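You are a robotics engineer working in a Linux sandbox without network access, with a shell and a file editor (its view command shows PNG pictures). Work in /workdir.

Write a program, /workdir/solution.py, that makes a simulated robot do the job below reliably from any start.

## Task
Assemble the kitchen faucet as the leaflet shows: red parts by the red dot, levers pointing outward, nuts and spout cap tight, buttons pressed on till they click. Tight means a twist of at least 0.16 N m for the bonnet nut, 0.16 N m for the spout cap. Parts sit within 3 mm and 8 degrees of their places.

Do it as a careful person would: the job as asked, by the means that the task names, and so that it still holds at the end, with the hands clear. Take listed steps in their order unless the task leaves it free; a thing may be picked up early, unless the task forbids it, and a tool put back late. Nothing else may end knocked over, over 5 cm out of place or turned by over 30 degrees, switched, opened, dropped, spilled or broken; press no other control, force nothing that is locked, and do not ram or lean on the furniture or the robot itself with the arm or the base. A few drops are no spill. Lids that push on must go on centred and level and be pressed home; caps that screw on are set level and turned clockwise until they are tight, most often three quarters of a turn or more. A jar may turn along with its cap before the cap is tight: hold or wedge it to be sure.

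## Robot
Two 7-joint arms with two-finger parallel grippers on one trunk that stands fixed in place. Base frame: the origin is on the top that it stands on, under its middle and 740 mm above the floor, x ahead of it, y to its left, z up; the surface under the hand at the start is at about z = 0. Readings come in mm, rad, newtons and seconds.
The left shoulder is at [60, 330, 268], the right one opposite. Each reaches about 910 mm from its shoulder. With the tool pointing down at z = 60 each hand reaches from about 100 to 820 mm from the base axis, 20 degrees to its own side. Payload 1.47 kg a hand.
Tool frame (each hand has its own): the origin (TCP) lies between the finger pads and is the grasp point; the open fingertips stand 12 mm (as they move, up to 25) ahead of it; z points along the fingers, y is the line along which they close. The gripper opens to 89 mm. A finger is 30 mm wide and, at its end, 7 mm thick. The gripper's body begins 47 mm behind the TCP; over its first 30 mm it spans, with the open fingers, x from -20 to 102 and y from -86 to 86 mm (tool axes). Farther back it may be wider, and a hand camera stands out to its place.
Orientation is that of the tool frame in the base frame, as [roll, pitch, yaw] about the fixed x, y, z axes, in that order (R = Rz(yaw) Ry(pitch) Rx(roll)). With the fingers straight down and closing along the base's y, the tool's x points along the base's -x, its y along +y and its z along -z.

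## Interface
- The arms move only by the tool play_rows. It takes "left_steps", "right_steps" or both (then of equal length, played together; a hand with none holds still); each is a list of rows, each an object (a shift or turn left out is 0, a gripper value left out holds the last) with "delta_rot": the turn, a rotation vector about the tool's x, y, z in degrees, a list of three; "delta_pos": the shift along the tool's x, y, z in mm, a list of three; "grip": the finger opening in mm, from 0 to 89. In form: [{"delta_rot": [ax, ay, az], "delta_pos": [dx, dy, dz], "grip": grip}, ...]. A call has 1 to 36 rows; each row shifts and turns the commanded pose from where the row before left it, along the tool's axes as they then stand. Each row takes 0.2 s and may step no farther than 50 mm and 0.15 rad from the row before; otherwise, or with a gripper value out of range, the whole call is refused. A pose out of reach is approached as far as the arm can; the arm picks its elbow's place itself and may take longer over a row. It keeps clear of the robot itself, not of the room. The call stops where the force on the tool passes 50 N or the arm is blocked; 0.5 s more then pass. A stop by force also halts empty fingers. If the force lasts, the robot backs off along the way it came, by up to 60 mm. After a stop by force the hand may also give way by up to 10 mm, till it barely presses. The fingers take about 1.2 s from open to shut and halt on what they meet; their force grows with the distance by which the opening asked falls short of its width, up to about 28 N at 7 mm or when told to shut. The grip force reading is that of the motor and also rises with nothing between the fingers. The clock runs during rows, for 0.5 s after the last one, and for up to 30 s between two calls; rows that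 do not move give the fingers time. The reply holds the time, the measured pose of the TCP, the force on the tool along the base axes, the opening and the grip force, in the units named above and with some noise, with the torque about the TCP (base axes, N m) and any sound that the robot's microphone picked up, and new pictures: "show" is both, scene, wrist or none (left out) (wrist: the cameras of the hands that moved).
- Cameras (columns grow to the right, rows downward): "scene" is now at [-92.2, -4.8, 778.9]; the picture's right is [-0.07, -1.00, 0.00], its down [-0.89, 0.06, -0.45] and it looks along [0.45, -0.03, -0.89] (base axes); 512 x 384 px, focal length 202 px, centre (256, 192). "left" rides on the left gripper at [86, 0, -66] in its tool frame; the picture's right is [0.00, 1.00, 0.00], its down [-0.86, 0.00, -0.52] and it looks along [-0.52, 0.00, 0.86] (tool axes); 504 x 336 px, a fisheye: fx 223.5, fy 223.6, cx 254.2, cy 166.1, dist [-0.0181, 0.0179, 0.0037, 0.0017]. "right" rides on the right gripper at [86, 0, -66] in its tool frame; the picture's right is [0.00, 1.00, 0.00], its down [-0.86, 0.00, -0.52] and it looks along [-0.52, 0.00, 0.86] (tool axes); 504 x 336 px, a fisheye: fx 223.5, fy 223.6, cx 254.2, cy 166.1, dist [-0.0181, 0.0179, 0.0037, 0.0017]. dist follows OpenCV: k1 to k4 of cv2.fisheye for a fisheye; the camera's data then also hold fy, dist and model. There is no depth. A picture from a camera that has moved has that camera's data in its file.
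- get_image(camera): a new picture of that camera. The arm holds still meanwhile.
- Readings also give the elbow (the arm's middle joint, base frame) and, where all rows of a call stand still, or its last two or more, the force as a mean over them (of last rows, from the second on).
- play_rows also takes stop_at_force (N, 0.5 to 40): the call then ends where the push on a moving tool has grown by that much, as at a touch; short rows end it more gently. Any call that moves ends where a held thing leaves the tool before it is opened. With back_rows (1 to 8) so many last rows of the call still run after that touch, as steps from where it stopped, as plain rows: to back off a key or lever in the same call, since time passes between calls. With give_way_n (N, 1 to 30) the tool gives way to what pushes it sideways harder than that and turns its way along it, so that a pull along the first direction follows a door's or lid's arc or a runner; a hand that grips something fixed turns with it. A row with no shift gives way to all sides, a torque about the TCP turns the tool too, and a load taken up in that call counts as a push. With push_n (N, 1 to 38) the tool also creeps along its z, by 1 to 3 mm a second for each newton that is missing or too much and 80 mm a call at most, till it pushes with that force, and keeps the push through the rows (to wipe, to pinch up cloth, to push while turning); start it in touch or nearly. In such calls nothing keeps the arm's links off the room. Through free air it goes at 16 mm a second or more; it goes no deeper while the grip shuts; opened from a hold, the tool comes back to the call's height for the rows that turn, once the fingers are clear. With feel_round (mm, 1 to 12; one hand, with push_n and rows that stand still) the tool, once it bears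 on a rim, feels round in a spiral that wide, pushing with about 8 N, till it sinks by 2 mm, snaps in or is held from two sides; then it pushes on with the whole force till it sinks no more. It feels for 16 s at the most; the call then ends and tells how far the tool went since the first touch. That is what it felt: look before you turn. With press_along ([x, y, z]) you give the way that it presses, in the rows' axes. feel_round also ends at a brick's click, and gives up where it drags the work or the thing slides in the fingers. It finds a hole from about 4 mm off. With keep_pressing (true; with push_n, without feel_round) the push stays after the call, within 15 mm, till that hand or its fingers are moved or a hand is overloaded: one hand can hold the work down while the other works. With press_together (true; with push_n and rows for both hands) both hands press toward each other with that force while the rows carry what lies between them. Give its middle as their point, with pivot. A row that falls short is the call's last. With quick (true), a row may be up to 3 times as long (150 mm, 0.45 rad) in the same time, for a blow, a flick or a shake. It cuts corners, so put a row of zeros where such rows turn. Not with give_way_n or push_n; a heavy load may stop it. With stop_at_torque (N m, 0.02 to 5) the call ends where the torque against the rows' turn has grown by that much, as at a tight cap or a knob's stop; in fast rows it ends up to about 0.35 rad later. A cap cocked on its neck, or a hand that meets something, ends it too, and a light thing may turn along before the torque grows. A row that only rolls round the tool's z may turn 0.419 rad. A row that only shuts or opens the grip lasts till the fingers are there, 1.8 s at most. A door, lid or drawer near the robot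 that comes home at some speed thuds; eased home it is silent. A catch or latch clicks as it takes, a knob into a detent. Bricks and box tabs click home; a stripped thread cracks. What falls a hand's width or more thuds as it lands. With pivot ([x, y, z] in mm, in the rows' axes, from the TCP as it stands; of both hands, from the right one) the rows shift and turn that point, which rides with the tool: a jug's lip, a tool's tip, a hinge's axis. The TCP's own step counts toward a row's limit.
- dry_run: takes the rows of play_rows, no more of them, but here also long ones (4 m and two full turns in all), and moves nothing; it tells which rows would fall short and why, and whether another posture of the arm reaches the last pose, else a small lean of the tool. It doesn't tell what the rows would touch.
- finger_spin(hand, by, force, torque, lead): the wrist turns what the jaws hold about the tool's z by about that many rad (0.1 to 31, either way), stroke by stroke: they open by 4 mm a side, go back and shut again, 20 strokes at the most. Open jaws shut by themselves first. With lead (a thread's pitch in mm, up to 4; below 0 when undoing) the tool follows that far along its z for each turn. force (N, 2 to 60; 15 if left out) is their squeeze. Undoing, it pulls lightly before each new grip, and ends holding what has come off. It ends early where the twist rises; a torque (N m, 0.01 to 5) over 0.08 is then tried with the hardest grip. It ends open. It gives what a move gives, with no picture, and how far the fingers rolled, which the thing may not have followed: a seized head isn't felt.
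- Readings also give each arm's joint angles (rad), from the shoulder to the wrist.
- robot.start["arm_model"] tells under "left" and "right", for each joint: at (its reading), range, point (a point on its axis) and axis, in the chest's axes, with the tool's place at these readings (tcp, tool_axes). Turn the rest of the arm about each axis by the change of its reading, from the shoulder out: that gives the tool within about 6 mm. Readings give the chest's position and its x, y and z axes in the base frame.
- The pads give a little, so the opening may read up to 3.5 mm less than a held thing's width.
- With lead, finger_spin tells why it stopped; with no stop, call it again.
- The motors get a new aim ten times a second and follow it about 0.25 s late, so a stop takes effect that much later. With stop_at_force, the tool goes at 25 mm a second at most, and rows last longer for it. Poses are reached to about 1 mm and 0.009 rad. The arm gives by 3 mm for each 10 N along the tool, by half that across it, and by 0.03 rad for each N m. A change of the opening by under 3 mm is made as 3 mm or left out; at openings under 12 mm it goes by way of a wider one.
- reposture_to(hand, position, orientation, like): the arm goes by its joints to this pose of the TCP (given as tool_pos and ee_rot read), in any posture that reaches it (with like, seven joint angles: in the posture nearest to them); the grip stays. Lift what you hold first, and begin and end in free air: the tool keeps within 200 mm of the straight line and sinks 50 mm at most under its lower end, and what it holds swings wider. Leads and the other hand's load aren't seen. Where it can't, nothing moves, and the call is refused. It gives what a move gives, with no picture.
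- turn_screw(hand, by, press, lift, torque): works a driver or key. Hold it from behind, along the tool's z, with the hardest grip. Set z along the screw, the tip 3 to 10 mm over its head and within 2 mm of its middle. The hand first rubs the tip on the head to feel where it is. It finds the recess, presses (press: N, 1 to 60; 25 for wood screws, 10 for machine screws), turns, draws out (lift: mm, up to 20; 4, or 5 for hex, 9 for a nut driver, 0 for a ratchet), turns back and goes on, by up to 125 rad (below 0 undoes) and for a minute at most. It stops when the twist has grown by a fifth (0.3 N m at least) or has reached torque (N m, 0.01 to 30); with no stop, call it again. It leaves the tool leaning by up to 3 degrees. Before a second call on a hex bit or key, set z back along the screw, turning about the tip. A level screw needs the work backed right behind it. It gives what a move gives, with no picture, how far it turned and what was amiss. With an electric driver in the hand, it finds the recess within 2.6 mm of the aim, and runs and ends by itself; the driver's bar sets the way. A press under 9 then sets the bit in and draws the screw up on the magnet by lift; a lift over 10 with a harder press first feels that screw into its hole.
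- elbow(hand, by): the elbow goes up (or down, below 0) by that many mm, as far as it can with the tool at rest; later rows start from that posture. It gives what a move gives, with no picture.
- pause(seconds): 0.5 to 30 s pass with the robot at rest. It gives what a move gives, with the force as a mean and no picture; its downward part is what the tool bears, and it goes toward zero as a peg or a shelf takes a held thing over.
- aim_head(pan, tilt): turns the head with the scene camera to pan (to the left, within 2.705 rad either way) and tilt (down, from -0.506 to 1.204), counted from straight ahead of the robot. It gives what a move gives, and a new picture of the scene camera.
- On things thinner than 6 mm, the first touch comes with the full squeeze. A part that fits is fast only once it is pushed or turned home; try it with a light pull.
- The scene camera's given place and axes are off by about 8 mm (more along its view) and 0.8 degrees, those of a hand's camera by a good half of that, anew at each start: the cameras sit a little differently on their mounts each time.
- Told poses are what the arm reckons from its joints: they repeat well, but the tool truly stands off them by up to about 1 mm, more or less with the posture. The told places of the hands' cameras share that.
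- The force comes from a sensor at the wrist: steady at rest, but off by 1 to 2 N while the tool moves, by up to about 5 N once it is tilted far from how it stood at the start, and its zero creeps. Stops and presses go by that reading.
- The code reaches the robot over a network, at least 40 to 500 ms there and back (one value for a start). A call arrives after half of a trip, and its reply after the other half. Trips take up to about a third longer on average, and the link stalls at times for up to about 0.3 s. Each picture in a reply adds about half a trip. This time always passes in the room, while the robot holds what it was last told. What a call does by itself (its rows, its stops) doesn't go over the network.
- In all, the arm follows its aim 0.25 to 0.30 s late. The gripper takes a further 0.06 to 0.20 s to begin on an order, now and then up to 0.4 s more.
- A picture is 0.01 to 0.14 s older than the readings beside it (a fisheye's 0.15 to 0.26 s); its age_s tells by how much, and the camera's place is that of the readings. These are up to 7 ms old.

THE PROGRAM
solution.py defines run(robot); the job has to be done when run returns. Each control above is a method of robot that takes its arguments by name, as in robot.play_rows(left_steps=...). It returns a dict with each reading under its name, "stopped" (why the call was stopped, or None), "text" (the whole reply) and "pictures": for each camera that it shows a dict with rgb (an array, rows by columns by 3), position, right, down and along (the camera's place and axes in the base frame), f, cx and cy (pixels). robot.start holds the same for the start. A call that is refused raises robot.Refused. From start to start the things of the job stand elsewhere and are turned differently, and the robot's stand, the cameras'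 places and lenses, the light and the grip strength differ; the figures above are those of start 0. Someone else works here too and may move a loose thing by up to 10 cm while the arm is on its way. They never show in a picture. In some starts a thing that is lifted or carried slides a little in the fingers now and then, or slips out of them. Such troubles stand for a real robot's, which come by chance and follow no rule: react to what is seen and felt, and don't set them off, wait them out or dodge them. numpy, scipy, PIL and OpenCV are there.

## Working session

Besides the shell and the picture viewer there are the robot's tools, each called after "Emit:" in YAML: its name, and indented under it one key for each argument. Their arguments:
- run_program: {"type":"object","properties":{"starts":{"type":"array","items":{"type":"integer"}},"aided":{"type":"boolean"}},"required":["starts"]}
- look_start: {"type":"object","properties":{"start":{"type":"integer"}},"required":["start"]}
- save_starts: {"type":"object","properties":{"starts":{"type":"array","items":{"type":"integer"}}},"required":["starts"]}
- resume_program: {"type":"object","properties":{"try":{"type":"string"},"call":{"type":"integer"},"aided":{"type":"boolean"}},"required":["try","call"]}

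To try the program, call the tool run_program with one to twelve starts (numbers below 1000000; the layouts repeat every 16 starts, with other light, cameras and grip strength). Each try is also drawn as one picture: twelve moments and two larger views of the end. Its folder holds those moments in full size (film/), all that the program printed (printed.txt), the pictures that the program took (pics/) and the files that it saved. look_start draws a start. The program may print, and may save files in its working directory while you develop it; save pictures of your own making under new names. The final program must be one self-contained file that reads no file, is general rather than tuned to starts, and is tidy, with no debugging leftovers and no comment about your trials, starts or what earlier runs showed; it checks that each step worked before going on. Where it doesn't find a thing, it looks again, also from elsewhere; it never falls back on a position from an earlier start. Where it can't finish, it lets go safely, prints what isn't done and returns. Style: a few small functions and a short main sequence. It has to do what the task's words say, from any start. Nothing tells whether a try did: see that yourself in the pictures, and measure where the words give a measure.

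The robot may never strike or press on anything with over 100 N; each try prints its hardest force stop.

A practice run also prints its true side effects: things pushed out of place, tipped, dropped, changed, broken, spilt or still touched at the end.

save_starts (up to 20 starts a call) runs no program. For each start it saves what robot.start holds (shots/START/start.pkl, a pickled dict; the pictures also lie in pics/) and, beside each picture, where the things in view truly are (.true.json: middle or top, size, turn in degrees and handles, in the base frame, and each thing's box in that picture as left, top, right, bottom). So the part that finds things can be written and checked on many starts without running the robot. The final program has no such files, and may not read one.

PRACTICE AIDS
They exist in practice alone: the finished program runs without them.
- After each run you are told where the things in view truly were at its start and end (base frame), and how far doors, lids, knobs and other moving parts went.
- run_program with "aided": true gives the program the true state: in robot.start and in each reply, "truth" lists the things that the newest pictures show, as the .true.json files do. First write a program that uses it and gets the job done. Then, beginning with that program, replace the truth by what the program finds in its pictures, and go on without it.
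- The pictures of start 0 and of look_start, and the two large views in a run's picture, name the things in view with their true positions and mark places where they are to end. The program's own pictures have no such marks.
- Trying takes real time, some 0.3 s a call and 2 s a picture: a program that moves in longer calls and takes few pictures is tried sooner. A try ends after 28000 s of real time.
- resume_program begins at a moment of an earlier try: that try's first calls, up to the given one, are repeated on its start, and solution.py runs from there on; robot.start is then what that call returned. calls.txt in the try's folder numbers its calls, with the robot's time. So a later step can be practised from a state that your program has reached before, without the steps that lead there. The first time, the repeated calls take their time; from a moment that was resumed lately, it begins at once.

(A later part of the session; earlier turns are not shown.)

```bash
cd /workdir/dev; cat p3_*.py p4_*.py
```

```text
# ---------------------------------------------------------------- the things of the job

SOCKET_Y, DOT = 102.0, (-16, 61.2, 62.3)
KEY = np.array([(1, 0.87), (0.63, 1.24)] * 4)[[0, 1, 1, 0] * 2] * np.sign(polygon(8))


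def patch(colour, radius, z, **form):
    """A flat mark, or the mouth of a hole, on a level face."""
    return loft(colour, [(radius, z), (radius, z + 0.02), (0, z + 0.02)], **form)


def pillar(colour, radius, z0, z1, **form):
    """A rod that grows out of another face."""
    return loft(colour, [(radius + 0.3, z0), (radius, z0), (radius, z1), (0, z1)], **form)


def sleeve(colour, inner, outer, z0, z1):
    return loft(colour, [(inner, z0 + 1), (inner, z0), (outer, z0), (outer, z1), (inner, z1), (inner, z0 + 1)])


def cartridge(colour):
    return Shape(loft(colour, [(0, 0), (6.2, 0), (7.5, 2.5), (7.5, 21)], section=KEY),
                 rod('brass', 12.1, 21, 23.7), pillar(colour, 6.9, 23.7, 36),
                 rod('brass', 3.9, 36, 51, section=SQUARE), rod('brass', 2.6, 51, 60))


def button(colour):
    return Shape(loft(colour, [(0, 0), (10.5, 0), (10.5, 11.1), (6, 12.5), (0, 13)]), patch('', 3.8, 0, at=turn(x=180)))


def valve_seat(side):
    at = shift(0, side * SOCKET_Y)
    return (pillar('brass', 13.4, 62.3, 83.6, at=at), patch('', 7.85, 83.6, section=KEY, at=at),
            patch('', 4.6, 0, at=shift(*np.multiply(DOT, [1, side, 1]))))


FAUCET = Shape(box('', -55, 55, -160, 160, 30, 46.4), *(box('', -55, 55, y, y + 24, 0, 30) for y in (-160, 136)),
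               loft('', [(28, 47.5), (27.7, 47.5), (27.7, 61.3), (26.7, 62.3), (0, 62.3)], slot=102.4),
               loft('brass', [(13.65, 62.3), (13.35, 62.3), (13.35, 125.8), (7.7, 125.8), (7.7, 70), (0, 70)]),
               *valve_seat(1), *valve_seat(-1), spacing=3)
RACK = Shape(box('brass', -22, 22, -85, 85, 0, 15.8), patch('', 6.4, 15.8),
             *(patch('', 10.5, 15.8, at=shift(0, y)) for y in (-58, 58)), spacing=4)
STAND = Shape(box('brass', -35, 35, -35, 35, 0, 10.5), box('brass', -35, 15, -165, -35, 0, 10.5),
              pillar('brass', 11.3, 10.5, 47.3), box('brass', -35, -9, -161, -136, 10.5, 60), spacing=4)
LEAFLET = Shape(box('white', 0, 0.5, -210, 210, 0, 297, at=shift(z=3.5) @ turn(y=30)), spacing=6)
TRUNK = Shape(rod('', 50, 0, 12), rod('', 38, 12, 80), box('', -100, 72, -27, 27, 80, 108),
              box('', -32, 14, -17, 17, 0, 450, at=shift(z=108) @ turn(y=-4)),
              *(loft('', [(66, 0), (66, 12), (46, 12), (46, 190), (62, 230), (62, 330), (0, 330)], at=shift(60, y))
                for y in (-330, 330)), spacing=7)


def resting(shape, R, floor=0.0):
    """The pose in which shape, turned by R, lies on the floor around the origin."""
    points = apply(R, shape.points)
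    return shift(*-(points.min(0) + points.max(0))[:2] / 2, floor - points[:, 2].min()) @ R


class Handle:
    """A stretch of a part for the fingers: that wide, and between the heights in band along the z of at.

    They close along its y, turned by one of the yaws.
    """

    def __init__(self, width, band, yaws=range(0, 360, 15), at=np.eye(4)):
        self.width, self.band, self.yaws, self.at = width, band, yaws, at


class Kind:
    """A kind of part.

    handles: it is fitted by the first one; the others serve to pick it up when it has fallen over.
    heights: of its foot on the faucet: seated, where the fit gets close, and clear of all that it slides over.
    least: the merit and the tint from which on it counts as seen.
    period: it looks the same after that turn about its axis (0: it is round).
    pitches: how far it may be nose down when upright; on a bare table it rests at the last one.
    reversible: it fits either way up.
    """

    def __init__(self, name, shape, handles, heights, least, period=0, pitches=(0,), reversible=False):
        self.name, self.shape, self.handles, self.least, self.period = name, shape, handles, least, period
        self.width, self.rest = handles[0].width, resting(shape, turn(y=pitches[-1]))
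        self.seated, self.gate, self.clear = heights
        self.upright = [turn(y=pitch) for pitch in pitches]
        rolls = (45, 76, 90, 104, 180, -45, -76, -90, -104)[:9 if period == 360 else 4 if reversible else 5]
        self.fallen = [turn(x=roll) @ turn(y=pitches[-1] * (roll == 180)) for roll in rolls]

    def rests(self, tilts, floors):
        """For each tilt and floor: the part lying there, turned in all ways that look different."""
        step = np.clip(250 / norm(self.shape.points - self.shape.middle, axis=1).max(), 4, 12)
        return [[turn(z=yaw) @ resting(self.shape, R, floor)
                 for yaw in np.arange(0, (self.period or 1) if abs(R[2, 2]) > 0.999 else 360, step)]
                for R in tilts for floor in floors]


CARTRIDGES = {colour: Kind(colour + ' cartridge', cartridge(colour),
                           [Handle(7.8, (37.5, 51), range(0, 360, 90)), Handle(24.2, (20.5, 24.5))],
                           (62.8, 83.6, 102), (0.27, 0.12), period=180) for colour in ('red', 'blue')}
BUTTONS = {colour: Kind(colour + ' button', button(colour), [Handle(21, (2, 11.3))], (119.5, 123, 141), (0.6, 0.6))
           for colour in ('red', 'blue')}
NUT = Kind('nut', Shape(rod('brass', 17.05, 0, 15.1, section=HEXAGON), patch('', 8.1, 15.1), patch('', 13.5, 0, at=turn(x=180))),
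           [Handle(34.1, (2.5, 15.1), range(30, 360, 60)), Handle(37, (0, 15.1), range(0, 360, 60))],
           (79.5, 88, 136), (0.52, 0.55), period=60)
BELL = Kind('bell', Shape(loft('steel', [(23, 30), (24.5, 0), (25.7, 0), (24.6, 20), (23.7, 33), (18, 38), (15, 39.9),
                                         (7.5, 39.9), (7.5, 36), (0, 36)])),
            [Handle(49.4, (15, 33)), Handle(50.5, (0, 18))], (62.3, 88, 136), (0.48, 0.75))
DIVERTER = Kind('diverter', Shape(loft('white', [(0, 0), (4.6, 0), (6.05, 2.5), (6.05, 18), (9.5, 18), (9.5, 27), (0, 27)])),
                [Handle(19, (19.3, 27))], (108.3, 125.8, 143), (0.62, 0.5))
RING = Kind('ring', Shape(sleeve('white', 14.85, 21.7, 0, 9.1)), [Handle(43.4, (2, 9.1))],
            (62.3, 125.8, 150), (0.68, 0.55), reversible=True)
TUBE = shift(z=8.5) @ turn(y=64.8)
SPOUT = Kind('spout', Shape(sleeve('steel', 13.85, 20.2, 0, 41.2), loft('steel', [(8.9, 19), (8.9, 155)], at=TUBE),
                            rod('steel', 11.85, 51.3, 84.2, at=shift(150)), rod('', 8.9, 48.9, 51.3, at=shift(150)), spacing=3),
             [Handle(40.4, (33.3, 41.2), (90, 270)), *(Handle(17.8, (s - 14, s + 14), at=TUBE) for s in (70, 95))],
             (71.5, 125.8, 150), (0.5, 0.5), period=360, pitches=(0, 8, 15, 24, 20))
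CAP = Kind('cap', Shape(loft('steel', [(15.6, 12), (15.6, 0), (20, 0), (20, 25.7), (19.1, 29.4), (12, 31), (0, 32)])),
           [Handle(40, (8, 29))], (116, 125.8, 150), (0.55, 0.75))
LEVER = Kind('lever', Shape(rod('steel', 12.9, 0, 15.3), box('steel', 11, 64.6, -6, 6, 0.2, 9.9),
                            patch('', 4, 15.3, section=SQUARE), patch('', 5.1, 0, section=SQUARE, at=turn(x=180))),
             [Handle(26, (2, 15.3)), Handle(10, (18, 46), (90, 270), shift(z=5) @ turn(y=90)),
              Handle(12, (1, 9.9), (0, 180), shift(30)),
              *(Handle(77.5, (1, 9.9), (90, 270), turn(z=yaw) @ shift(25.85)) for yaw in (0, -6, 6))],
             (102.2, 123, 141), (0.53, 0.7), period=360)

# The leaflet's steps: a kind of part, and its place (1: by the red dot, -1: by the blue dot, 0: the middle post).
STEPS = [(CARTRIDGES['red'], 1), (CARTRIDGES['blue'], -1), (NUT, 1), (NUT, -1), (BELL, 1), (BELL, -1), (DIVERTER, 0),
         (RING, 0), (SPOUT, 0), (CAP, 0), (LEVER, 1), (LEVER, -1), (BUTTONS['red'], 1), (BUTTONS['blue'], -1)]


# ---------------------------------------------------------------- finding things


class Overhead:
    """The edges of many pictures, laid onto level planes over a patch of the table."""
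    CELL, RISE, LEVELS, RAYS = 2.0, 4.0, 40, 200

    def __init__(self, views, low, high, blind=()):
        self.low, size = np.array(low), np.int32((np.subtract(high, low)) / self.CELL)
        total = np.zeros((self.LEVELS, size[1], size[0], 3), np.float32)
        rays = np.dstack([*np.meshgrid(*[np.arange(-300, 301) / self.RAYS] * 2), -np.ones((601, 601))])
        for view in views:
            eye = view.camera[:3, 3]
            uv = view.project(shift(*eye), rays)
            weight = view.covers(uv) * (sample(view.mask(blind), uv) == 0) / norm(rays, axis=2) ** 3
            layer = np.float32(np.dstack([grain_of(slope_of(sample(view.rgb, uv))), np.ones((601, 601))]) * weight[..., None])
            for level, plane in enumerate(total):
                zoom = self.RAYS / max(eye[2] - level * self.RISE, 30)
                warp = np.c_[np.eye(2) * zoom * self.CELL, (self.low - eye[:2]) * zoom + 300]
                plane += cv2.warpAffine(layer, warp, size, flags=cv2.INTER_LINEAR | cv2.WARP_INVERSE_MAP)
        self.grain = np.array([np.int8(125 * np.array([a, b]) / (weight + 0.15)) for a, b, weight in map(cv2.split, total)])

    def match(self, edges, rest):
        """How well the edges of a thing, turned as in rest, fit at each cell."""
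        point, along = apply(rest, edges[:, 0]), edges[:, 1] @ rest[:3, :3].T
        score = np.zeros(self.grain.shape[2:], np.float32)
        rows, columns = score.shape
        cells = np.int32(np.round(point / [self.CELL, self.CELL, self.RISE]))
        for (i, j, level), angle in zip(cells, 2 * np.arctan2(along[:, 1], along[:, 0])):
            a, b = self.grain[max(level, 0), :, max(j, 0):rows + j, max(i, 0):columns + i]
            part = cv2.addWeighted(a, np.cos(angle), b, np.sin(angle), 0, dtype=cv2.CV_32F)
            score[max(-j, 0):rows - j, max(-i, 0):columns - i] -= part
        return score / (125 * len(edges) + 1)

    def peaks(self, shape, rests, count=40):
        """The best places for shape as (score, pose); the rests are one pose, turned about the vertical."""
        edges = shape.outline(inv(rests[0])[:3] @ [20, 30, 3000, 1])
        level, height = abs(edges[:, 1] @ rests[0][2, :3]) < 0.9, apply(rests[0], edges[:, 0])[:, 2]
        edges = edges[level & (height < self.RISE * (self.LEVELS - 1))]
        best, which = np.zeros(self.grain.shape[2:], np.float32), np.zeros(self.grain.shape[2:], int)
        for index, rest in enumerate(rests):
            score = self.match(edges[::len(edges) // 120 + 1], rest)
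            which[score > best] = index
            best = np.maximum(best, score)
        cells = np.argwhere((best == cv2.dilate(best, np.ones((13, 13)))) & (best > 0.05))
        cells = sorted(map(tuple, cells), key=lambda cell: -best[cell])[:count]
        return [(best[c], shift(*self.low + np.multiply(c[::-1], self.CELL)) @ rests[which[c]]) for c in cells]


def nearest_views(views, point, count):
    """The closest views in which the fingers leave the point free."""
    free = [v for v in views if v.covers(v.project(shift(*point), np.zeros((1, 3))))[0]
            and not hidden(v.camera[:3, 3], point[None], v.fingers)[0]]
    return sorted(free, key=lambda v: norm(v.camera[:3, 3] - point))[:count]


def marks(shape, T, views, others=()):
    """How well each point on the outline of shape at T shows in the views: 1 at best, about 0 by chance."""
    return np.concatenate([[]] + [agreement(v, T, v.outline(shape, T, others)).ravel() for v in views])


def merit(shape, T, views, others=()):
    points = marks(shape, T, views, others)
    return points.sum() / (len(points) + 10)


def crispness(shape, T, view, others=()):
    """How exactly the outline of shape, at its best near T, meets the picture's edges; it tells near likenesses apart."""
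    T = refine(shape, T, [view], [1, 1, 0, 0, 0, 1], others=others, reaches=(2, 1.5))
    edges = view.outline(shape, T, others)
    uv, _, weight = nearest_edges(view, T, edges, 2)
    return weight @ np.exp(-2 * ((uv - view.project(T, edges[:, 0])) ** 2).sum(1)) / (len(edges) + 10)


def hues(rgb):
    """Which of the colours, given relative to the table's grey, count as each named colour."""
    warm, yellow = -np.diff(np.log(rgb + 0.15)).T
    plain = (abs(warm) < 0.22) & (abs(yellow) < 0.28)
    return {'red': warm > 0.42, 'blue': yellow < -0.15, 'steel': plain, 'white': plain & (rgb.min(1) > 1.25),
            'brass': (yellow > 0.22) & (warm < 0.7) | (rgb.min(1) > 2.2)}


def tint(shape, T, views, others=()):
    """The share of the shape's faces that show in their own colour, for the colour that shows least."""
    middle = shape.faces.mean(1)
    normal = unit(np.cross(shape.faces[:, 1] - shape.faces[:, 0], shape.faces[:, 2] - shape.faces[:, 0]))
    seen, right = np.zeros((2, len(middle)))
    for view in views:
        eye = (inv(T) @ view.camera)[:3, 3]
        uv, size = view.project(T, middle), shape.area * (normal * unit(eye - middle)).sum(1)
        cover = np.concatenate([shape.faces] + [apply(inv(T), f) for f in (view.fingers, *others)])
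        size *= (size > 0) * view.covers(uv) * ~hidden(eye, middle + 0.2 * normal, cover)
        seen += size
        for colour, shows in hues(sample(view.rgb, uv) / view.grey).items():
            right += size * shows * (shape.colours == colour)
    return min(right[shape.colours == c].sum() / (seen[shape.colours == c].sum() + 1)
               for c in set(shape.colours) - {''})


def calibrate(views, faucet):
    """Corrects the views' camera mounts by the faucet's looks; returns the faucet's pose."""
    views = [view for view in views if len(view.outline(FAUCET, faucet)) > 150]
    mounts = list({id(view.mount): view.mount for view in views}.values())

    def correction(x, mount):
        index = 3 + 6 * [m is mount for m in mounts].index(True)
        return twist(x[index:index + 6] * [3, 3, 3, 0.5, 0.5, 0.5])

    def placed(x):
        return faucet @ shift(*3 * x[:2]) @ turn(z=x[2])

    def pose_in(x, view):
        return view.camera @ inv(view.camera @ correction(x, view.mount)) @ placed(x)

    x = adjust(FAUCET, views, pose_in, 3 + 6 * len(mounts), reaches=(5, 4, 3, 2, 1.5))
    for mount in mounts:
        mount[:] = mount @ correction(x, mount)
    return placed(x)
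```

```bash
cd /workdir/dev; cat p5_*.py
```

```text
# ---------------------------------------------------------------- the arms

DOWN = turn(y=180)


class Trouble(Exception):
    """A step did not go as it should."""


class Hopeless(Trouble):
    """A trouble that trying again will not mend."""


def line(a, b, step=40.0):
    """Poses on the straight way from a to b."""
    move = untwist(inv(a) @ b)
    count = int(max(norm(move[:3]) / step, norm(move[3:]) / min(step / 2, 8))) + 1
    return [a @ twist(move * (i + 1) / count) for i in range(count)]


class Arm:
    """One arm with its hand and camera; load is the part in its fingers, and held that part's pose in the tool frame."""

    def __init__(self, robot, side):
        self.robot, self.side, self.outward = robot, side, 1 if side == 'left' else -1
        self.base = shift(60, 330 * self.outward)
        self.mount, self.bias = np.eye(4), np.zeros(3)
        self.load, self.held, self.held_gap, self.shut, self.snapped = None, None, 0.0, False, False
        self.read(robot.start)

    def read(self, reply):
        """Takes in a reply. The camera's data tell the pose more exactly than the tool's reading does."""
        self.reply, self.gap = reply, reply[self.side + '_finger_gap']
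        self.joints = np.degrees(reply[self.side + '_joint angles'])
        place = np.array(reply[self.side + '_tool_pos'])
        if self.side in reply['pictures']:
            self.view = View(reply['pictures'][self.side], self.mount, self.gap)
            self.bias = self.view.tool[:3, 3] - place
        self.pose = shift(*place + self.bias)
        self.pose[:3, :3] = Rotation.from_euler('xyz', reply[self.side + '_ee_rot']).as_matrix()

    def call(self, name, **options):
        """Calls the robot; tells whether nothing stopped the arm."""
        self.read(getattr(self.robot, name)(**options))
        self.snapped |= 'heard: snap' in self.reply['text']
        if self.load:
            self.load.pose = self.pose @ self.held
            if self.gap < max(self.held_gap / 2, self.held_gap - 7):
                part, self.load = self.load, None
                raise Trouble(f'the {part.kind.name} has slipped out')
        return not self.reply['stopped']

    def rows(self, poses, **more):
        moves = [untwist(inv(a) @ b).tolist() for a, b in zip([self.pose] + poses, poses)]
        return [dict(delta_pos=move[:3], delta_rot=move[3:], **more) for move in moves]

    def play(self, poses, grip=None, **options):
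        """Goes through the poses; tells whether nothing stopped the arm."""
        rows = self.rows(poses) if grip is None else self.rows(poses, grip=float(grip))
        return all(self.call('play_rows', **{self.side + '_steps': rows[i:i + 36]}, **options)
                   for i in range(0, len(rows), 36))

    def reaches(self, poses):
        rows = self.rows(poses[::-(len(poses) // 36 + 1)][::-1])
        return 'every row is in reach' in self.robot.dry_run(**{self.side + '_steps': rows})['text']

    def move(self, goal, step=40.0, **options):
        return self.play(line(self.pose, goal, step), **options)

    def grip(self, opening):
        self.play([self.pose], grip=np.clip(opening, 0, 89))

    def squeeze(self, width):
        """Grips with the full force, but not so far that empty fingers would stretch into the table."""
        self.shut = True
        self.grip(width - 14)

    def release(self):
        self.load = None
        if self.shut:
            self.grip(self.gap + 14.5)
        self.shut = False

    def reposture(self, goal):
        """Goes to the goal by the joints, and ends with the elbow up and the wrist in the middle of its range."""
        orientation = Rotation.from_matrix(goal[:3, :3]).as_euler('xyz')
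        self.call('reposture_to', hand=self.side, position=goal[:3, 3].tolist(), orientation=orientation.tolist(),
                  like=[0, -0.4, 0, 2, 0, 1.5, 0])

    def look(self):
        self.play([self.pose], show='wrist')
        return self.view

    def miss(self, goal):
        return norm(goal[:3, 3] - self.pose[:3, 3])

    def boxes(self, opening):
        """Boxes in the tool frame that enclose the hand and its load."""
        if not self.load:
            return hand_boxes(opening)
        points = apply(self.held, self.load.shape.points)
        return np.concatenate([hand_boxes(opening), [(points.min(0), points.max(0))]])

    def polar(self, T):
        """A tool pose about the shoulder: bearing, radius, height, lean (two numbers) and the wrist's roll."""
        place = T[:3, 3] - self.base[:3, 3]
        R = turn(z=-heading(place)) @ T
        lean = unit(np.cross([0, 0, -1], R[:3, 2])) * lean_of(-R[:3, 2])
        roll = heading((turn(*-lean) @ R @ DOWN)[:, 0]) % 360
        return np.array([heading(place), norm(place[:2]), place[2], lean[0], lean[1], roll])

    def unpolar(self, bearing, radius, height, lean_x, lean_y, roll):
        return self.base @ turn(z=bearing) @ shift(radius, 0, height) @ turn(lean_x, lean_y) @ turn(z=roll) @ DOWN

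    def over(self, point, height, roll=180, radii=(0, np.inf)):
        """The tool pointing down over a point, or as near to that as the range of radii allows."""
        bearing, radius = self.polar(shift(*point))[:2]
        return self.unpolar(bearing, np.clip(radius, *radii), height, 0, 0, roll)

    def arc(self, a, b, step=40.0):
        """Poses from a, near the present pose, to b: round the shoulder, and within the wrist's range."""
        a, b = self.polar(a), self.polar(b)
        a[5] += 360 * round((180 + self.outward * self.joints[6] - a[5]) / 360)
        d = b - a
        length = norm([np.radians(d[0]) * max(a[1], b[1]), d[1], d[2]])
        angle = abs(d[0] + d[5]) + norm(d[3:5]) + np.radians(max(norm(a[3:5]), norm(b[3:5]))) * abs(d[0])
        count = int(max(length / step, angle / min(step / 2, 8))) + 1
        return [self.unpolar(*a + d * (i + 1) / count) for i in range(count)]

    def strain(self, T):
        """How awkward a tool pose is for this arm: 0 at best, infinite if it is surely out of reach."""
        _, _, _, lean_x, lean_y, roll = self.polar(T)
        wrist = place_of(T, [0, 0, -230]) - self.base[:3, 3]
        radius, lean = norm(wrist[:2]), np.hypot(lean_x, lean_y)
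        apart = norm(wrist[:2] + [0, 2 * self.base[1, 3]])
        if abs(roll - 180) > 145 or not 215 < radius < 690 or lean > 62 or abs(heading(wrist)) > 115 or apart < 215:
            return np.inf
        return (max(0, 260 - radius) / 8 + max(0, radius - 520) / 30 + ((roll - 180) / 90) ** 2 + lean / 10
                + max(0, -self.outward * heading(wrist) - 60) / 10 + max(0, 320 - apart) / 10)


# ---------------------------------------------------------------- room for the hand


def hand_boxes(gap):
    """Boxes (lowest corner, highest corner) that enclose the hand, in the tool frame."""
    y, tip = gap / 2, fingertip(gap)
    finger = [((-15.5, y, tip - 8), (15.5, y + 7.5, tip)), ((-17, y, tip - 45), (17, y + 13, tip - 8)),
              ((-18, y, -36), (18, y + 30, -19)), ((-20, y, -85), (20, 56 + 0.36 * gap, -32))]
    body = [((-22, -52, -75), (22, 52, -47)), ((-37, -52, -165), (37, 52, -70)), ((-48, -48, -300), (48, 48, -160)),
            ((72, -15, -102), (111, 15, -64)), ((30, -10, -130), (90, 10, -85)), ((-57, -16, -124), (-30, 16, -78))]
    return np.array(finger + [((a[0], -b[1], a[2]), (b[0], -a[1], b[2])) for a, b in finger] + body)


def hover(tool, gap):
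    """The pose behind a grasp from which the hand looks at a part and goes in."""
    return tool @ shift(z=-max(45, 70 - place_of(tool, [0, 0, fingertip(gap)])[2]))


def lowest(T, boxes):
    """The height of the lowest corner of the boxes, with the tool at T."""
    return (boxes * T[2, :3]).min(1).sum(1).min() + T[2, 3]


def clearance(T, boxes, points, most=30):
    """The distance from the boxes, with the tool at T, to the nearest point, if that is less than most."""
    local, (low, high) = np.float32(inv(T)[:3, :3] @ points.T + inv(T)[:3, 3:]), np.float32(boxes).swapaxes(0, 1)[..., None]
    local = local.compress(((local > low.min(0) - most) & (local < high.max(0) + most)).all(0), 1)
    gaps = np.maximum(np.maximum(low - local, local - high), 0)
    return np.sqrt(np.einsum('bxn,bxn->bn', gaps, gaps).min(initial=most ** 2))


def route(arm, goal, boxes, points):
    """The lowest way up, across and down to the goal that keeps off the points; None if there is none."""
    ends = [clearance(T, boxes, points) for T in (arm.pose, goal)]
    height, refusals = min(arm.pose[2, 3], goal[2, 3]), 0
    while height < 480 and refusals < 4:
        a, b = (shift(z=max(0, height - T[2, 3])) @ T for T in (arm.pose, goal))
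        legs = zip((arm.arc(a, b, 15) + [a], line(arm.pose, a, 15), line(b, goal, 15)),
                   (15, min(ends[0], 10) - 2, min(ends[1], 10) - 2), (65, -9, -9))
        if all(lowest(T, boxes) > floor and clearance(T, boxes, points) >= room for leg, room, floor in legs for T in leg):
            way = line(arm.pose, a) + [a] + arm.arc(a, b) + [b] + line(b, goal)
            if arm.reaches(way):
                return way
            refusals += 1
        height += 25 * (1 + refusals)
    return None
```

```bash
cd /workdir/dev; cat p6_*.py
```

```text
# ---------------------------------------------------------------- the bench: what stands where

LOOKOUTS = (330, -55), (480, -30), (300, -5), (440, 5), (480, 35), (320, 35), (350, 62)
TABLE = (-20, -720), (720, 720)
FLOORS = 0, 13, 46.4, 62.3


@lru_cache(30)
def tree_of(shape):
    return cKDTree(shape.points)


class Thing:
    """Something on the table, with the views that it was found in."""

    def __init__(self, shape, pose, kind=None, views=()):
        self.shape, self.pose, self.kind, self.views = shape, pose, kind, list(views)

    @property
    def middle(self):
        return place_of(self.pose, self.shape.middle)

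    @property
    def points(self):
        return apply(self.pose, self.shape.points)

    @property
    def faces(self):
        return apply(self.pose, self.shape.faces)

    def distances(self, points):
        """How far each point is from this thing, up to 10 mm."""
        return tree_of(self.shape).query(apply(inv(self.pose), points), distance_upper_bound=10)[0]

    @property
    def odds(self):
        """A thing that stands upright is a little more likely than one that does not."""
        return 1.07 if lean_of(self.pose[:3, 2]) < 5 else 1


class Bench:
    """The arms and all that is known about the table.

    todo: the steps still to be done.
    unsure: the parts that have been handled since they were last seen.
    hints: faint sightings of parts that are missing.
    bare: the first survey's views with the parts painted out, except for the kinds that were then unseen.
    tried, failures: the grasps that have been tried in the present step, and where they have left the parts.
    """

    def __init__(self, robot):
        self.robot, self.arms = robot, (Arm(robot, 'right'), Arm(robot, 'left'))
        self.trunk, self.faucet, self.red_side = Thing(TRUNK, np.eye(4)), None, 0
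        self.fixtures, self.parts, self.fitted, self.views, self.surveys = [], [], {}, [], 0
        self.todo, self.unsure, self.hints, self.tried, self.failures = list(STEPS), [], [], [], []
        self.bare, self.unseen = [], []

    def things(self, *but):
        return [t for t in (self.trunk, self.faucet, *self.fixtures, *self.parts) if t and t not in but]

    def points(self, *but):
        return np.concatenate([t.points for t in self.things(*but)])

    def faces(self, near, *but):
        """The triangles of the things that may hide what lies at a point."""
        return [t.faces for t in self.things(*but) if norm(t.points[:, :2] - near[:2], axis=1).min() < 150]

    def seat(self, kind, side=0):
        """Where a part belongs, in the faucet's frame."""
        side *= self.red_side
        return shift(0, side * SOCKET_Y, kind.seated) @ turn(z={SPOUT: 180, LEVER: 90 * side}.get(kind, 0))

    def add(self, step, pose):
        """Makes a fitted part, at that pose in the faucet's frame, a piece of the faucet."""
        self.fitted[step], self.faucet.shape = pose, FAUCET
        for (kind, _), T in self.fitted.items():
            self.faucet.shape = self.faucet.shape.joined(kind.shape, T)

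    def missing(self):
        """A kind for each part that is still needed and has not been found."""
        kinds = [kind for kind, _ in self.todo]
        for part in self.parts:
            kinds.remove(part.kind)
        return kinds

    def travel(self, arm, goal, opening=None):
        """Takes the hand to the goal with the other arm out of the way; tells whether there was a way."""
        def plan():
            return route(arm, goal, arm.boxes(max(arm.gap, opening or 0)), self.points())

        way = self.clear_way_for(arm) and (plan() or self.unwind(arm) and plan())
        if way and not (arm.play(way, grip=opening) and arm.miss(goal) < 15):
            raise Trouble(f'the {arm.side} arm did not get there: {arm.reply["stopped"]}')
        return bool(way)

    def retreat(self, arm, bearing, height):
        """Takes the hand up to a place high above everything, as far as its posture allows."""
        goal = arm.unpolar(bearing, 370, height, 0, 0, 180)
        if arm.miss(goal) > 30:
            up = shift(z=np.clip(height - arm.pose[2, 3], 0, 150)) @ arm.pose
            arm.play(route(arm, goal, arm.boxes(arm.gap), self.points()) or line(arm.pose, up) + arm.arc(up, goal))
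        return goal

    def unwind(self, arm):
        """Gives an arm a fresh posture if its joints have wound themselves up; tells whether they had."""
        wound = max(abs(arm.joints[[2, 4]])) > 35
        if wound:
            arm.reposture(self.retreat(arm, 0, 380))
        return wound

    def clear_way_for(self, arm):
        return self.park(self.arms[arm is self.arms[0]])

    def park(self, arm):
        """Takes the hand off to its own side; tells whether it is there."""
        return arm.miss(self.retreat(arm, 85 * arm.outward, 340)) < 150

    def overlook(self, arm, bearing, radius, height, yaw=0):
        """Takes a picture straight down from a place given about the shoulder; tells whether the hand got there."""
        eye = arm.base @ turn(z=bearing) @ shift(radius, 0, height) @ turn(z=180 + yaw)
        there = self.travel(arm, eye @ turn(y=20) @ DOWN @ shift(*-MOUNT[:3, 3]), opening=89)
        if there:
            self.views.append(arm.look())
        return there

    def survey(self):
        """Pictures of the whole table, from other places each time."""
        self.views, aside = [], (0, -1, 1)[self.surveys % 3]
        self.surveys += 1
        for arm, (radius, bearing) in product(self.arms, LOOKOUTS):
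            self.overlook(arm, -arm.outward * (bearing + 12 * aside), radius, 350, 35 * aside)

    def peek(self, arm, point, height, roll):
        """Takes a picture with the hand over a point; tells whether it could get there."""
        T = arm.over(point, height, roll, (240, 650))
        there = arm.strain(T) < np.inf and clearance(T, hand_boxes(89), self.points()) > 20 and self.travel(arm, T, 89)
        if there:
            self.views.append(arm.look())
        return there

    def look_around(self, point):
        """Pictures of one place from close by: from above and from three sides."""
        self.views, spot = [], shift(*point)
        arms = sorted(self.arms, key=lambda arm: abs(arm.polar(spot)[1] - 400))
        any(self.overlook(arm, arm.polar(spot)[0], np.clip(arm.polar(spot)[1], 260, 560), 290) for arm in arms)
        for roll in 70, 180, 290:
            any(self.peek(arm, point, height, roll) for arm in arms for height in (130, 175, 220))

    def rate(self, thing):
        """The merit and the tint of a thing in its views."""
        others = self.faces(thing.middle, thing)
        return np.array([judge(thing.shape, thing.pose, thing.views, others) for judge in (merit, tint)])

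    def evidence(self, thing):
        """How much in its views speaks for a thing."""
        points = marks(thing.shape, thing.pose, thing.views, self.faces(thing.middle, thing))
        return (points - 0.25).sum() * thing.odds / max(len(thing.views), 3)

    def matched(self, thing):
        """The pose near its present one in which a thing fits its views best; if it lies, also turned by quarters."""
        shape, T, middle, views = thing.shape, thing.pose, thing.middle, thing.views
        others = self.faces(middle, thing)
        if thing.kind is SPOUT:
            return refine(shape, T, views, [3, 3, 3, 6, 6, 4], others=others)
        if T[2, 3] < 1 and lean_of(T[:3, 2]) < 1:
            return refine(shape, T, views, [3, 3, 0, 0, 0, 3], others=others)
        poses = [shift(*middle) @ turn(z=yaw) @ shift(*-middle) @ T for yaw in range(0, 360, 90 if abs(T[2, 2]) < 0.9 else 360)]
        poses = [seek(shape, T, views, [2, 2, 1.5, 4, 4, 6], others=others) for T in poses]
        return max(poses, key=lambda T: (marks(shape, T, views, others) - 0.25).sum())

    def possible(self, thing, seat):
        """Tells whether a thing could lie so: in its seat, or resting on something and in nothing else's place."""
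        T, points = thing.pose, thing.points[::5]
        foot, others = points[:, 2].min(), self.things(*self.fixtures)
        if seat is not None and norm(T[:2, 3] - seat[:2, 3]) < 4 and foot > seat[2, 3] - 1:
            return True
        if thing.kind and any(norm(thing.middle - part.middle) < 15 for part in self.parts):
            return False
        borne = foot < 5 or min(t.distances(points[points[:, 2] < foot + 5]).min() for t in self.things()) < 7
        return borne and np.mean(np.min([t.distances(points[points[:, 2] > foot + 5]) for t in others], 0) < 4) < 0.2

    def sightings(self, shape, peaks, least, tries, kind=None, seat=None, backdrop=()):
        """The things of that shape that the views bear out at some of the peaks and the backdrop does not, the best first."""
        checked = []
        for _, T in sorted(peaks, key=lambda peak: -peak[0]):
            thing = Thing(shape, T, kind)
            middle = thing.middle
            if sum(norm(middle[:2] - t.middle[:2]) < 20 for t in checked) < 6 and self.possible(thing, seat):
                thing.views = nearest_views(self.views, middle, 5)
                if tint(shape, T, thing.views[:3]) > 0.6 * least[1] and not self.shows_in(backdrop, thing):
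                    thing.pose = self.matched(thing)
                    checked.append(thing)
            if len(checked) == tries:
                break
        found = (thing for thing in checked if all(self.rate(thing) > least) and not self.shows_in(backdrop, thing))
        return sorted(found, key=self.evidence, reverse=True)

    def shows_in(self, views, thing):
        """Tells whether other views bear a thing out nearly as well as its own."""
        views, others = nearest_views(views, thing.middle, 5), self.faces(thing.middle, thing)
        there = merit(thing.shape, thing.pose, views, others)
        return there > 0.15 and there > 0.5 * merit(thing.shape, thing.pose, thing.views, others)

    def find_faucet(self):
        """Finds the faucet, and by it how the cameras truly sit on the hands."""
        for _, T in Overhead(self.views, *TABLE).peaks(FAUCET, [turn(z=yaw) for yaw in range(-90, 90, 3)], 1):
            T = calibrate(self.views, T)
            if merit(FAUCET, T, nearest_views(self.views, T[:3, 3], 5)) > 0.45:
                self.faucet = Thing(FAUCET, T)
                return
        raise Trouble('the faucet is not to be seen')

    def study_faucet(self):
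        """Looks at the faucet closely with each hand: to calibrate the cameras finely, and to find the red dot."""
        for arm, (roll, y) in product(self.arms[::-1], ((60, 50), (140, -50), (220, 50), (300, -50))):
            self.peek(arm, place_of(self.faucet.pose, [0, y, 0]), 175, roll)
        pose = calibrate(self.views, self.faucet.pose)

        def redness(guess):
            dot = place_of(pose @ turn(z=guess[0]), np.multiply(DOT, [1, guess[1], 1]))
            rgb = np.array([sample(v.rgb, v.project(np.eye(4), dot[None]))[0] for v in nearest_views(self.views, dot, 5)])
            return np.median(rgb[:, 0] / (rgb[:, 1] + 10))

        yaw, self.red_side = max(product((0, 180), (1, -1)), key=redness)
        self.faucet.pose = pose @ turn(z=yaw)

    def find_fixtures(self):
        self.fixtures = []
        overhead = Overhead(self.views, *TABLE, blind=[self.faucet.faces, self.trunk.faces])
        for shape in LEAFLET, RACK, STAND:
            peaks = overhead.peaks(shape, [turn(z=yaw) for yaw in range(-44, 45, 2)])
            self.fixtures += self.sightings(shape, peaks, (0.4, 0.3), tries=5)[:1]

    def find_parts(self, wanted):
        """Brings the list of parts up to date with a survey; if the wanted kind is not upright, looks for it from close by."""
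        for part in list(self.parts):
            part.views = nearest_views(self.views, part.middle, 5)
            if self.rate(part)[0] < 0.75 * part.kind.least[0]:
                self.parts.remove(part)
        overhead = Overhead(self.views, *TABLE, blind=[t.faces for t in self.things(*self.parts) if t.shape not in (RACK, STAND)])
        for kind in sorted(self.missing(), key=lambda kind: (kind in CARTRIDGES.values(), kind is CAP, -kind.least[0])):
            rests = kind.rests(kind.upright, (0, 10) if kind is SPOUT else (0,))
            peaks = [peak for turns in rests for peak in overhead.peaks(kind.shape, turns)]
            self.parts += self.sightings(kind.shape, peaks, kind.least, 6 + 2 * len(rests), kind)[:1]
        if wanted in self.missing():
            any(self.search_near(wanted, point) for point in self.leads(wanted))

    def backdrop(self, kind):
        """Views of the table without any part of that kind, if there are such."""
        return [] if kind in self.unseen else self.bare

    def search(self, kind, groups, low, high, seat=None):
        """Even faint sightings of a part in a patch of the table, however it lies; each group of views is searched."""
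        rests = kind.rests(kind.upright + kind.fallen, FLOORS) + kind.rests([np.eye(4)], np.arange(kind.seated, kind.gate, 10))
        found = []
        for views in groups:
            overhead = Overhead(views, low, high, blind=[t.faces for t in self.things() if t.shape in (TRUNK, LEAFLET)])
            peaks = [peak for turns in rests for peak in overhead.peaks(kind.shape, turns, 15)]
            found += self.sightings(kind.shape, peaks, np.multiply(kind.least, (0.45, 0.8)), 18, kind, seat, self.backdrop(kind))
        return sorted(found, key=self.evidence, reverse=True)

    def leads(self, kind):
        """The likeliest few places of a part that the survey does not show clearly."""
        places, known = [], [part.faces for part in self.parts]
        for thing in self.search(kind, [[view.news(self.backdrop(kind)).without(known) for view in self.views]], *TABLE):
            if all(norm(thing.middle - place) > 90 for place in places):
                places.append(thing.middle)
        return places[:3]

    def likeliest(self, things):
        """Of things sorted by their evidence, the first one or a rival that comes close and shows more crisply."""
        def crisp(thing):
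            return thing.odds * sum(crispness(thing.shape, thing.pose, view, self.faces(thing.middle)) for view in thing.views)

        return max(things[:1] + [t for t in things[1:6] if self.evidence(t) > 0.88 * self.evidence(things[0])], key=crisp)

    def search_near(self, kind, point, seat=None):
        """Looks for a part around a point; tells whether it clearly is there. What has often misled is not clear."""
        self.look_around(point)
        found = self.search(kind, [self.views[:1], self.views], point[:2] - 160, point[:2] + 160, seat)
        self.hints += found[:1]
        clear = [thing for thing in found if sum(norm(thing.middle - place) < 8 for place in self.failures) < 3]
        if clear and self.rate(clear[0])[0] > 0.8 * kind.least[0]:
            self.parts.append(self.likeliest(clear))
            return True
        return False

    def locate(self, kind, seat):
        """The loose part of that kind that is nearest to the seat; first looks for whatever has got lost."""
        def of_kind(things):
            return [thing for thing in things if thing.kind is kind]

        self.hints, lost = [], False
        while self.unsure:
            part = self.unsure[-1]
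            self.parts = [other for other in self.parts if other is not part]
            self.failures.append(part.middle)
            lost |= not self.search_near(part.kind, part.middle, seat if part.kind is kind else None)
            self.unsure.pop()
        for attempt in range(3):
            if lost and not attempt or not of_kind(self.parts):
                self.survey()
                self.find_fixtures()
                self.find_parts(kind)
            if not of_kind(self.parts):
                self.parts += sorted(of_kind(self.hints), key=self.evidence)[-1:]
        if not of_kind(self.parts):
            raise Hopeless(f'no {kind.name} is to be seen')
        return min(of_kind(self.parts), key=lambda part: norm(part.middle - seat[:3, 3]))
```

```bash
cd /workdir/dev; cat p7_*.py
```

```text
# ---------------------------------------------------------------- taking a part

Grasp = namedtuple('Grasp', 'arm handle square grip opening')  # grip: the tool's pose in the part's frame


def seatings(kind, seat):
    """The poses in which a part of that kind sits right."""
    return [seat @ turn(z=yaw) for yaw in range(0, 360, kind.period or 15)]


def repeats(earlier, arm, tool, within=40):
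    """How many of the earlier tool poses, each with its arm, are much like this one."""
    return sum(a is arm and norm(T[:2, 3] - tool[:2, 3]) < within and norm(untwist(inv(T) @ tool)[3:]) < 17 for a, T in earlier)


def effort(bench, part, seat, grasp):
    """What it costs to come at the part from that side, and to go on to the seat or to stand it up."""
    arm, kind, tool = grasp.arm, part.kind, part.pose @ grasp.grip
    cost = arm.strain(tool) + 10 * repeats(bench.tried, arm, tool) + 2 * sum(a is arm for a, _ in bench.tried)
    if grasp.square:
        return cost + min(20, *(arm.strain(T @ grasp.grip) for T in seatings(kind, seat)[::1 if kind.period else 3]))
    lean = lean_of(-(kind.rest @ grasp.grip)[:3, 2])
    return cost + 25 + min(kind.handles.index(grasp.handle), 3) + lean / 5 + np.clip(lean - 60, 0, 30) / 2


def grips(kind, grasp):
    """The grasp's grip, shifted so that the pads get hold of the handle in various ways; each with a cost."""
    (low, high), width = grasp.handle.band, grasp.handle.width
    x, _, z = apply(inv(grasp.grip) @ grasp.handle.at, np.linspace([0, 0, low], [0, 0, high], 10)).T
    for aside, depth in product(np.arange(-18, 19, 1.5), z.max() + np.array([0] if grasp.square else range(-6, 9, 2))):
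        contact = (high - low) * np.clip(np.minimum(13 - abs(x + aside), depth + 2 - z) / 4, 0, 1).mean()
        grip = grasp.grip @ shift(-aside, 0, depth - fingertip(width))
        if contact >= 3:
            drop = np.clip(1.5 - lowest(kind.rest @ grip, hand_boxes(width)), 0, 10)
            yield abs(aside) / (2 if grasp.square else 6) + max(0, 7 - contact) + drop, grip


def room_for(part, grip, width, points):
    """The room that the fingers have on their way in, and the best opening for it."""
    tool, found = part.pose @ grip, [(0, 0)]
    for opening in width + 9, min(width + 18, 89):
        boxes = hand_boxes(opening)
        boxes[:, 0, 2] -= 60
        if lowest(tool, boxes) < 1 or clearance(grip, boxes, part.shape.points, 1) < 0.2:
            continue
        room = clearance(tool, boxes, points, (opening - width) / 2)
        if room < 1.5:
            break
        found.append((clearance(shift(z=20) @ tool, boxes, points, room), opening))
    return max(found)


def worked_out(bench, part, grasp):
    """The best grip of that direction for which there is room, as (cost, grasp); the cost is infinite if there is none."""
    width, points, best = grasp.handle.width, bench.points(part), (np.inf, None)
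    points = points[norm(points - place_of(part.pose @ grasp.grip, [0, 0, -140]), axis=1) < 240]
    for cost, grip in sorted(grips(part.kind, grasp), key=lambda f: f[0]):
        if cost < best[0] and lowest(part.pose @ grip, hand_boxes(width)) > 1:
            room, opening = room_for(part, grip, width, points)
            cost += 1.5 * max(0, 7 - room)
            if room > 1.5 and cost < best[0] and clearance(grip, hand_boxes(width + 4), part.shape.points, 1) > 0.2:
                best = cost, grasp._replace(grip=grip, opening=opening)
    if best[1]:
        eye = (hover(part.pose @ best[1].grip, width) @ MOUNT)[:3, 3]
        faces = np.concatenate([part.faces[:0], *bench.faces(part.middle, part)])
        return best[0] + 8 * hidden(eye, part.points[::20], faces).mean(), best[1]
    return best


def grasps(bench, part, seat):
    """The ways to take the part, the best first. A square one holds it as it can be fitted."""
    queue = []
    for handle in part.kind.handles:
        for yaw, lean, arm in product(handle.yaws, range(-180, 180, 10), bench.arms):
            grip = handle.at @ shift(z=np.mean(handle.band)) @ turn(z=yaw) @ turn(y=lean) @ DOWN
            if (part.pose @ grip)[2, 2] < -0.45:
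                grasp = Grasp(arm, handle, lean == 0 and handle is part.kind.handles[0], grip, None)
                heappush(queue, (effort(bench, part, seat, grasp), len(queue), grasp))
    while queue and queue[0][0] < np.inf:
        cost, index, grasp = heappop(queue)
        if grasp.opening:
            yield grasp
        else:
            more, grasp = worked_out(bench, part, grasp)
            heappush(queue, (cost + more, index, grasp))


def approach(bench, part, seat):
    """Brings an open hand over the part; returns the grasp that it is set for."""
    refused = []
    for grasp in grasps(bench, part, seat):
        arm, tool = grasp.arm, part.pose @ grasp.grip
        over = hover(tool, grasp.handle.width)
        if len(refused) == 40:
            break
        if not repeats(refused, arm, tool):
            if bench.clear_way_for(arm) and arm.miss(over) > 60:
                bench.unwind(arm)
            if arm.reaches(arm.arc(arm.pose, shift(z=80) @ over) + [over, tool]) and bench.travel(arm, over, grasp.opening):
                bench.tried.append((arm, tool))
                return grasp
            refused.append((arm, tool))
    raise Trouble(f'no way to take the {part.kind.name}')


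def sight(bench, arm, part):
    """Looks at the part from close by, and corrects its pose; tells whether it was about where it was thought to be."""
    kind, T, view, others = part.kind, part.pose, arm.look(), bench.faces(part.middle, part)
    tilted = kind is SPOUT or lean_of(T[:3, 2]) > 10
    if tilted:
        part.views = [view] + part.views[:4]
        T = bench.matched(part)
    T = seek(kind.shape, T, [view], [3, 3, 0, 0, 0, 2 if tilted else 4 * (kind.period in (60, 360))], others=others)
    if kind.period == 180 and not tilted:
        yaws = np.arange(0, 180, 10)
        wave = [merit(kind.shape, T @ turn(z=yaw), [view], others) for yaw in yaws] @ np.exp(4j * np.radians(yaws))
        T = T @ turn(z=np.angle(wave, deg=True) / 4)
    if merit(kind.shape, T, [view], others) < 0.55 * kind.least[0] or tint(kind.shape, T, [view], others) < 0.7 * kind.least[1]:
        raise Trouble(f'the {kind.name} is not where it was')
    change, part.pose = untwist(inv(part.pose) @ T), T
    return norm(change[:3]) < 5 and norm(change[3:]) < 10


def close_on(arm, kind, width, square=True):
    """Shuts the fingers; where they catch a part with flats by its corners, tries again a little further round."""
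    start, way = arm.pose, np.sign(arm.polar(arm.pose)[5] - 180)
    arm.squeeze(width)
    for angle in (22, -22, 45) if square and kind.period in (60, 180) else ():
        if width + 1 < arm.gap < width * 1.15 + 4:
            arm.grip(width + 14)
            arm.move(start @ turn(z=way * angle))
            arm.squeeze(width)
    if abs(arm.gap - width + 1) > (2.8 if square else 5):
        raise Trouble(f'the fingers have no proper hold on the {kind.name}')


def take(bench, part, seat):
    """Shuts a hand on the part; returns the grasp."""
    bench.unsure.append(part)
    for _ in range(3):
        grasp = approach(bench, part, seat)
        if sight(bench, grasp.arm, part):
            break
        bench.tried.pop()
    arm, tool = grasp.arm, part.pose @ grasp.grip
    arm.move(hover(tool, grasp.handle.width) @ shift(z=12))
    for _ in range(3):
        if arm.miss(tool) > 1.5:
            arm.move(tool, 5, stop_at_force=8)
    if arm.miss(tool) > 3:
        raise Trouble(f'the fingers did not get round the {part.kind.name}')
    off = (inv(arm.pose) @ tool)[:3, 3]
    close_on(arm, part.kind, grasp.handle.width, grasp.square)
    bench.parts.remove(part)
    arm.load, arm.held, arm.held_gap = part, shift(off[0], 0, off[2]) @ inv(grasp.grip), arm.gap
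    return grasp


def check_hold(arm, view):
    """Corrects the held part's pose in the tool frame by a picture; it may have slid."""
    shape, T, yaw = arm.load.shape, view.tool @ arm.held, 1.5 * (arm.load.kind is LEVER)
    pinch = view.tool @ shift(z=fingertip(arm.gap) - 5)
    steady = refine(shape, T, [view], [0.8, 0.2, 0.2, 0, 0.5, yaw], pinch, reaches=(2.5, 2, 1.5))
    slid = seek(shape, T, [view], [5, 0, 5, 0, 6, yaw], pinch)
    doubt = 0.05 + 0.01 * norm(slid[:3, 3] - steady[:3, 3])
    arm.held = inv(view.tool) @ (slid if merit(shape, slid, [view]) > max(merit(shape, steady, [view]), 0.33) + doubt else steady)


def lift(arm):
    """Raises the part that the hand has shut on, and sees how it is held."""
    up = shift(z=20) @ arm.pose
    way = line(arm.pose, up, 15) + line(up, up @ shift(z=-25), 15)
    arm.play(way if arm.reaches(way) else line(arm.pose, arm.pose @ shift(z=-55), 15))
    view, shape = arm.look(), arm.load.shape
    if arm.load.kind.period == 180:
        arm.held = max((arm.held, arm.held @ turn(z=90)), key=lambda T: merit(shape, view.tool @ T, [view]))
    check_hold(arm, view)


def set_down_poses(arm):
    """Tool poses that stand the held part on the table at the origin, or come near to that; each with a cost."""
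    upright = arm.load.kind.rest @ inv(arm.held)
    hinge = unit(np.cross(upright[:3, 2], [0, 0, -1]))
    for tilt in np.arange(0, lean_of(-upright[:3, 2]) + 1, 8):
        tool = resting(arm.load.shape, turn(*hinge * tilt) @ arm.load.kind.rest) @ inv(arm.held)
        drop = max(0, 1.5 - min(lowest(tool, hand_boxes(gap)) for gap in (arm.gap, arm.gap + 14)))
        if drop < 12 and lean_of(-tool[:3, 2]) < 62:
            yield tilt / 2 + drop, shift(z=drop) @ tool


def free_spots(bench, arm):
    """Tool poses that set the held part down clear of the finished faucet, and handy for its seat; the best first."""
    faucet, points, found = bench.faucet.pose, bench.points(), []
    around = cKDTree(np.concatenate([points, apply(faucet @ bench.seat(SPOUT), SPOUT.shape.points)])[:, :2])
    seat = faucet @ bench.seat(*next(step for step in bench.todo if step[0] is arm.load.kind))
    for radius, bearing in product((280, 350, 420, 490), range(-60, 61, 10)):
        spot = arm.base @ turn(z=bearing) @ shift(radius)
        onward = min(30, *(sum(a.strain(a.over(T[:3, 3], 100)) for T in (spot, seat)) for a in bench.arms))
        for (cost, tool), yaw in product(islice(set_down_poses(arm), 3), range(0, 360, 30)):
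            T = spot @ turn(z=yaw) @ tool
            part = apply(T @ arm.held, arm.load.shape.points[::30])[:, :2]
            room, away = around.query(part)[0].min(), abs(part - faucet[:2, 3]).max(0)
            if room > 40 and all(away < (260, 520)):
                found.append((cost + onward + arm.strain(T) + max(0, 90 - room) / 4 + norm(away) / 100 + arm.miss(T) / 150, T))
    boxes = arm.boxes(arm.gap + 14)
    return (T for cost, T in sorted(found, key=lambda f: f[0]) if cost < np.inf and clearance(T, boxes, points) > 25)


def put_down(bench, arm):
    """Lowers the held part onto a free spot, or else where the hand is."""
    refused = []
    for T in free_spots(bench, arm):
        if not repeats(refused, arm, T, 150):
            if len(refused) == 25 or bench.travel(arm, shift(z=40) @ T):
                break
            refused.append((arm, T))
    hand = min(lowest(arm.pose, hand_boxes(gap)) for gap in (arm.gap, arm.gap + 14))
    arm.move(shift(z=-min(arm.load.points[:, 2].min() + 2, hand - 1.5)) @ arm.pose, 3, stop_at_force=5)


def let_go(bench):
    """Empties the hands, and draws them back from a part that they were at."""
    for arm in bench.arms:
        if arm.load:
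            put_down(bench, arm)
        if arm.load or bench.unsure and arm.pose[2, 3] < 200:
            arm.release()
            arm.move(hover(arm.pose, arm.gap), 15)


def obstacle(bench, part, seat):
    """A loose part that has to be moved first, because it hems the part in or the spout would stand over it."""
    def best(thing):
        return next(grasps(bench, thing, seat), None)

    others = sorted((p for p in bench.parts if p is not part), key=lambda p: norm(p.middle - part.middle))
    if not best(part):
        others = [p for p in others if norm(p.middle - part.middle) < 150]
    elif part.kind is SPOUT:
        pose, part.pose = part.pose, seat
        others = [p for p in others if norm(p.middle - part.middle) < 250 and not getattr(best(p), 'square', False)]
        part.pose = pose
    else:
        return None
    return next(filter(best, others), None)
```

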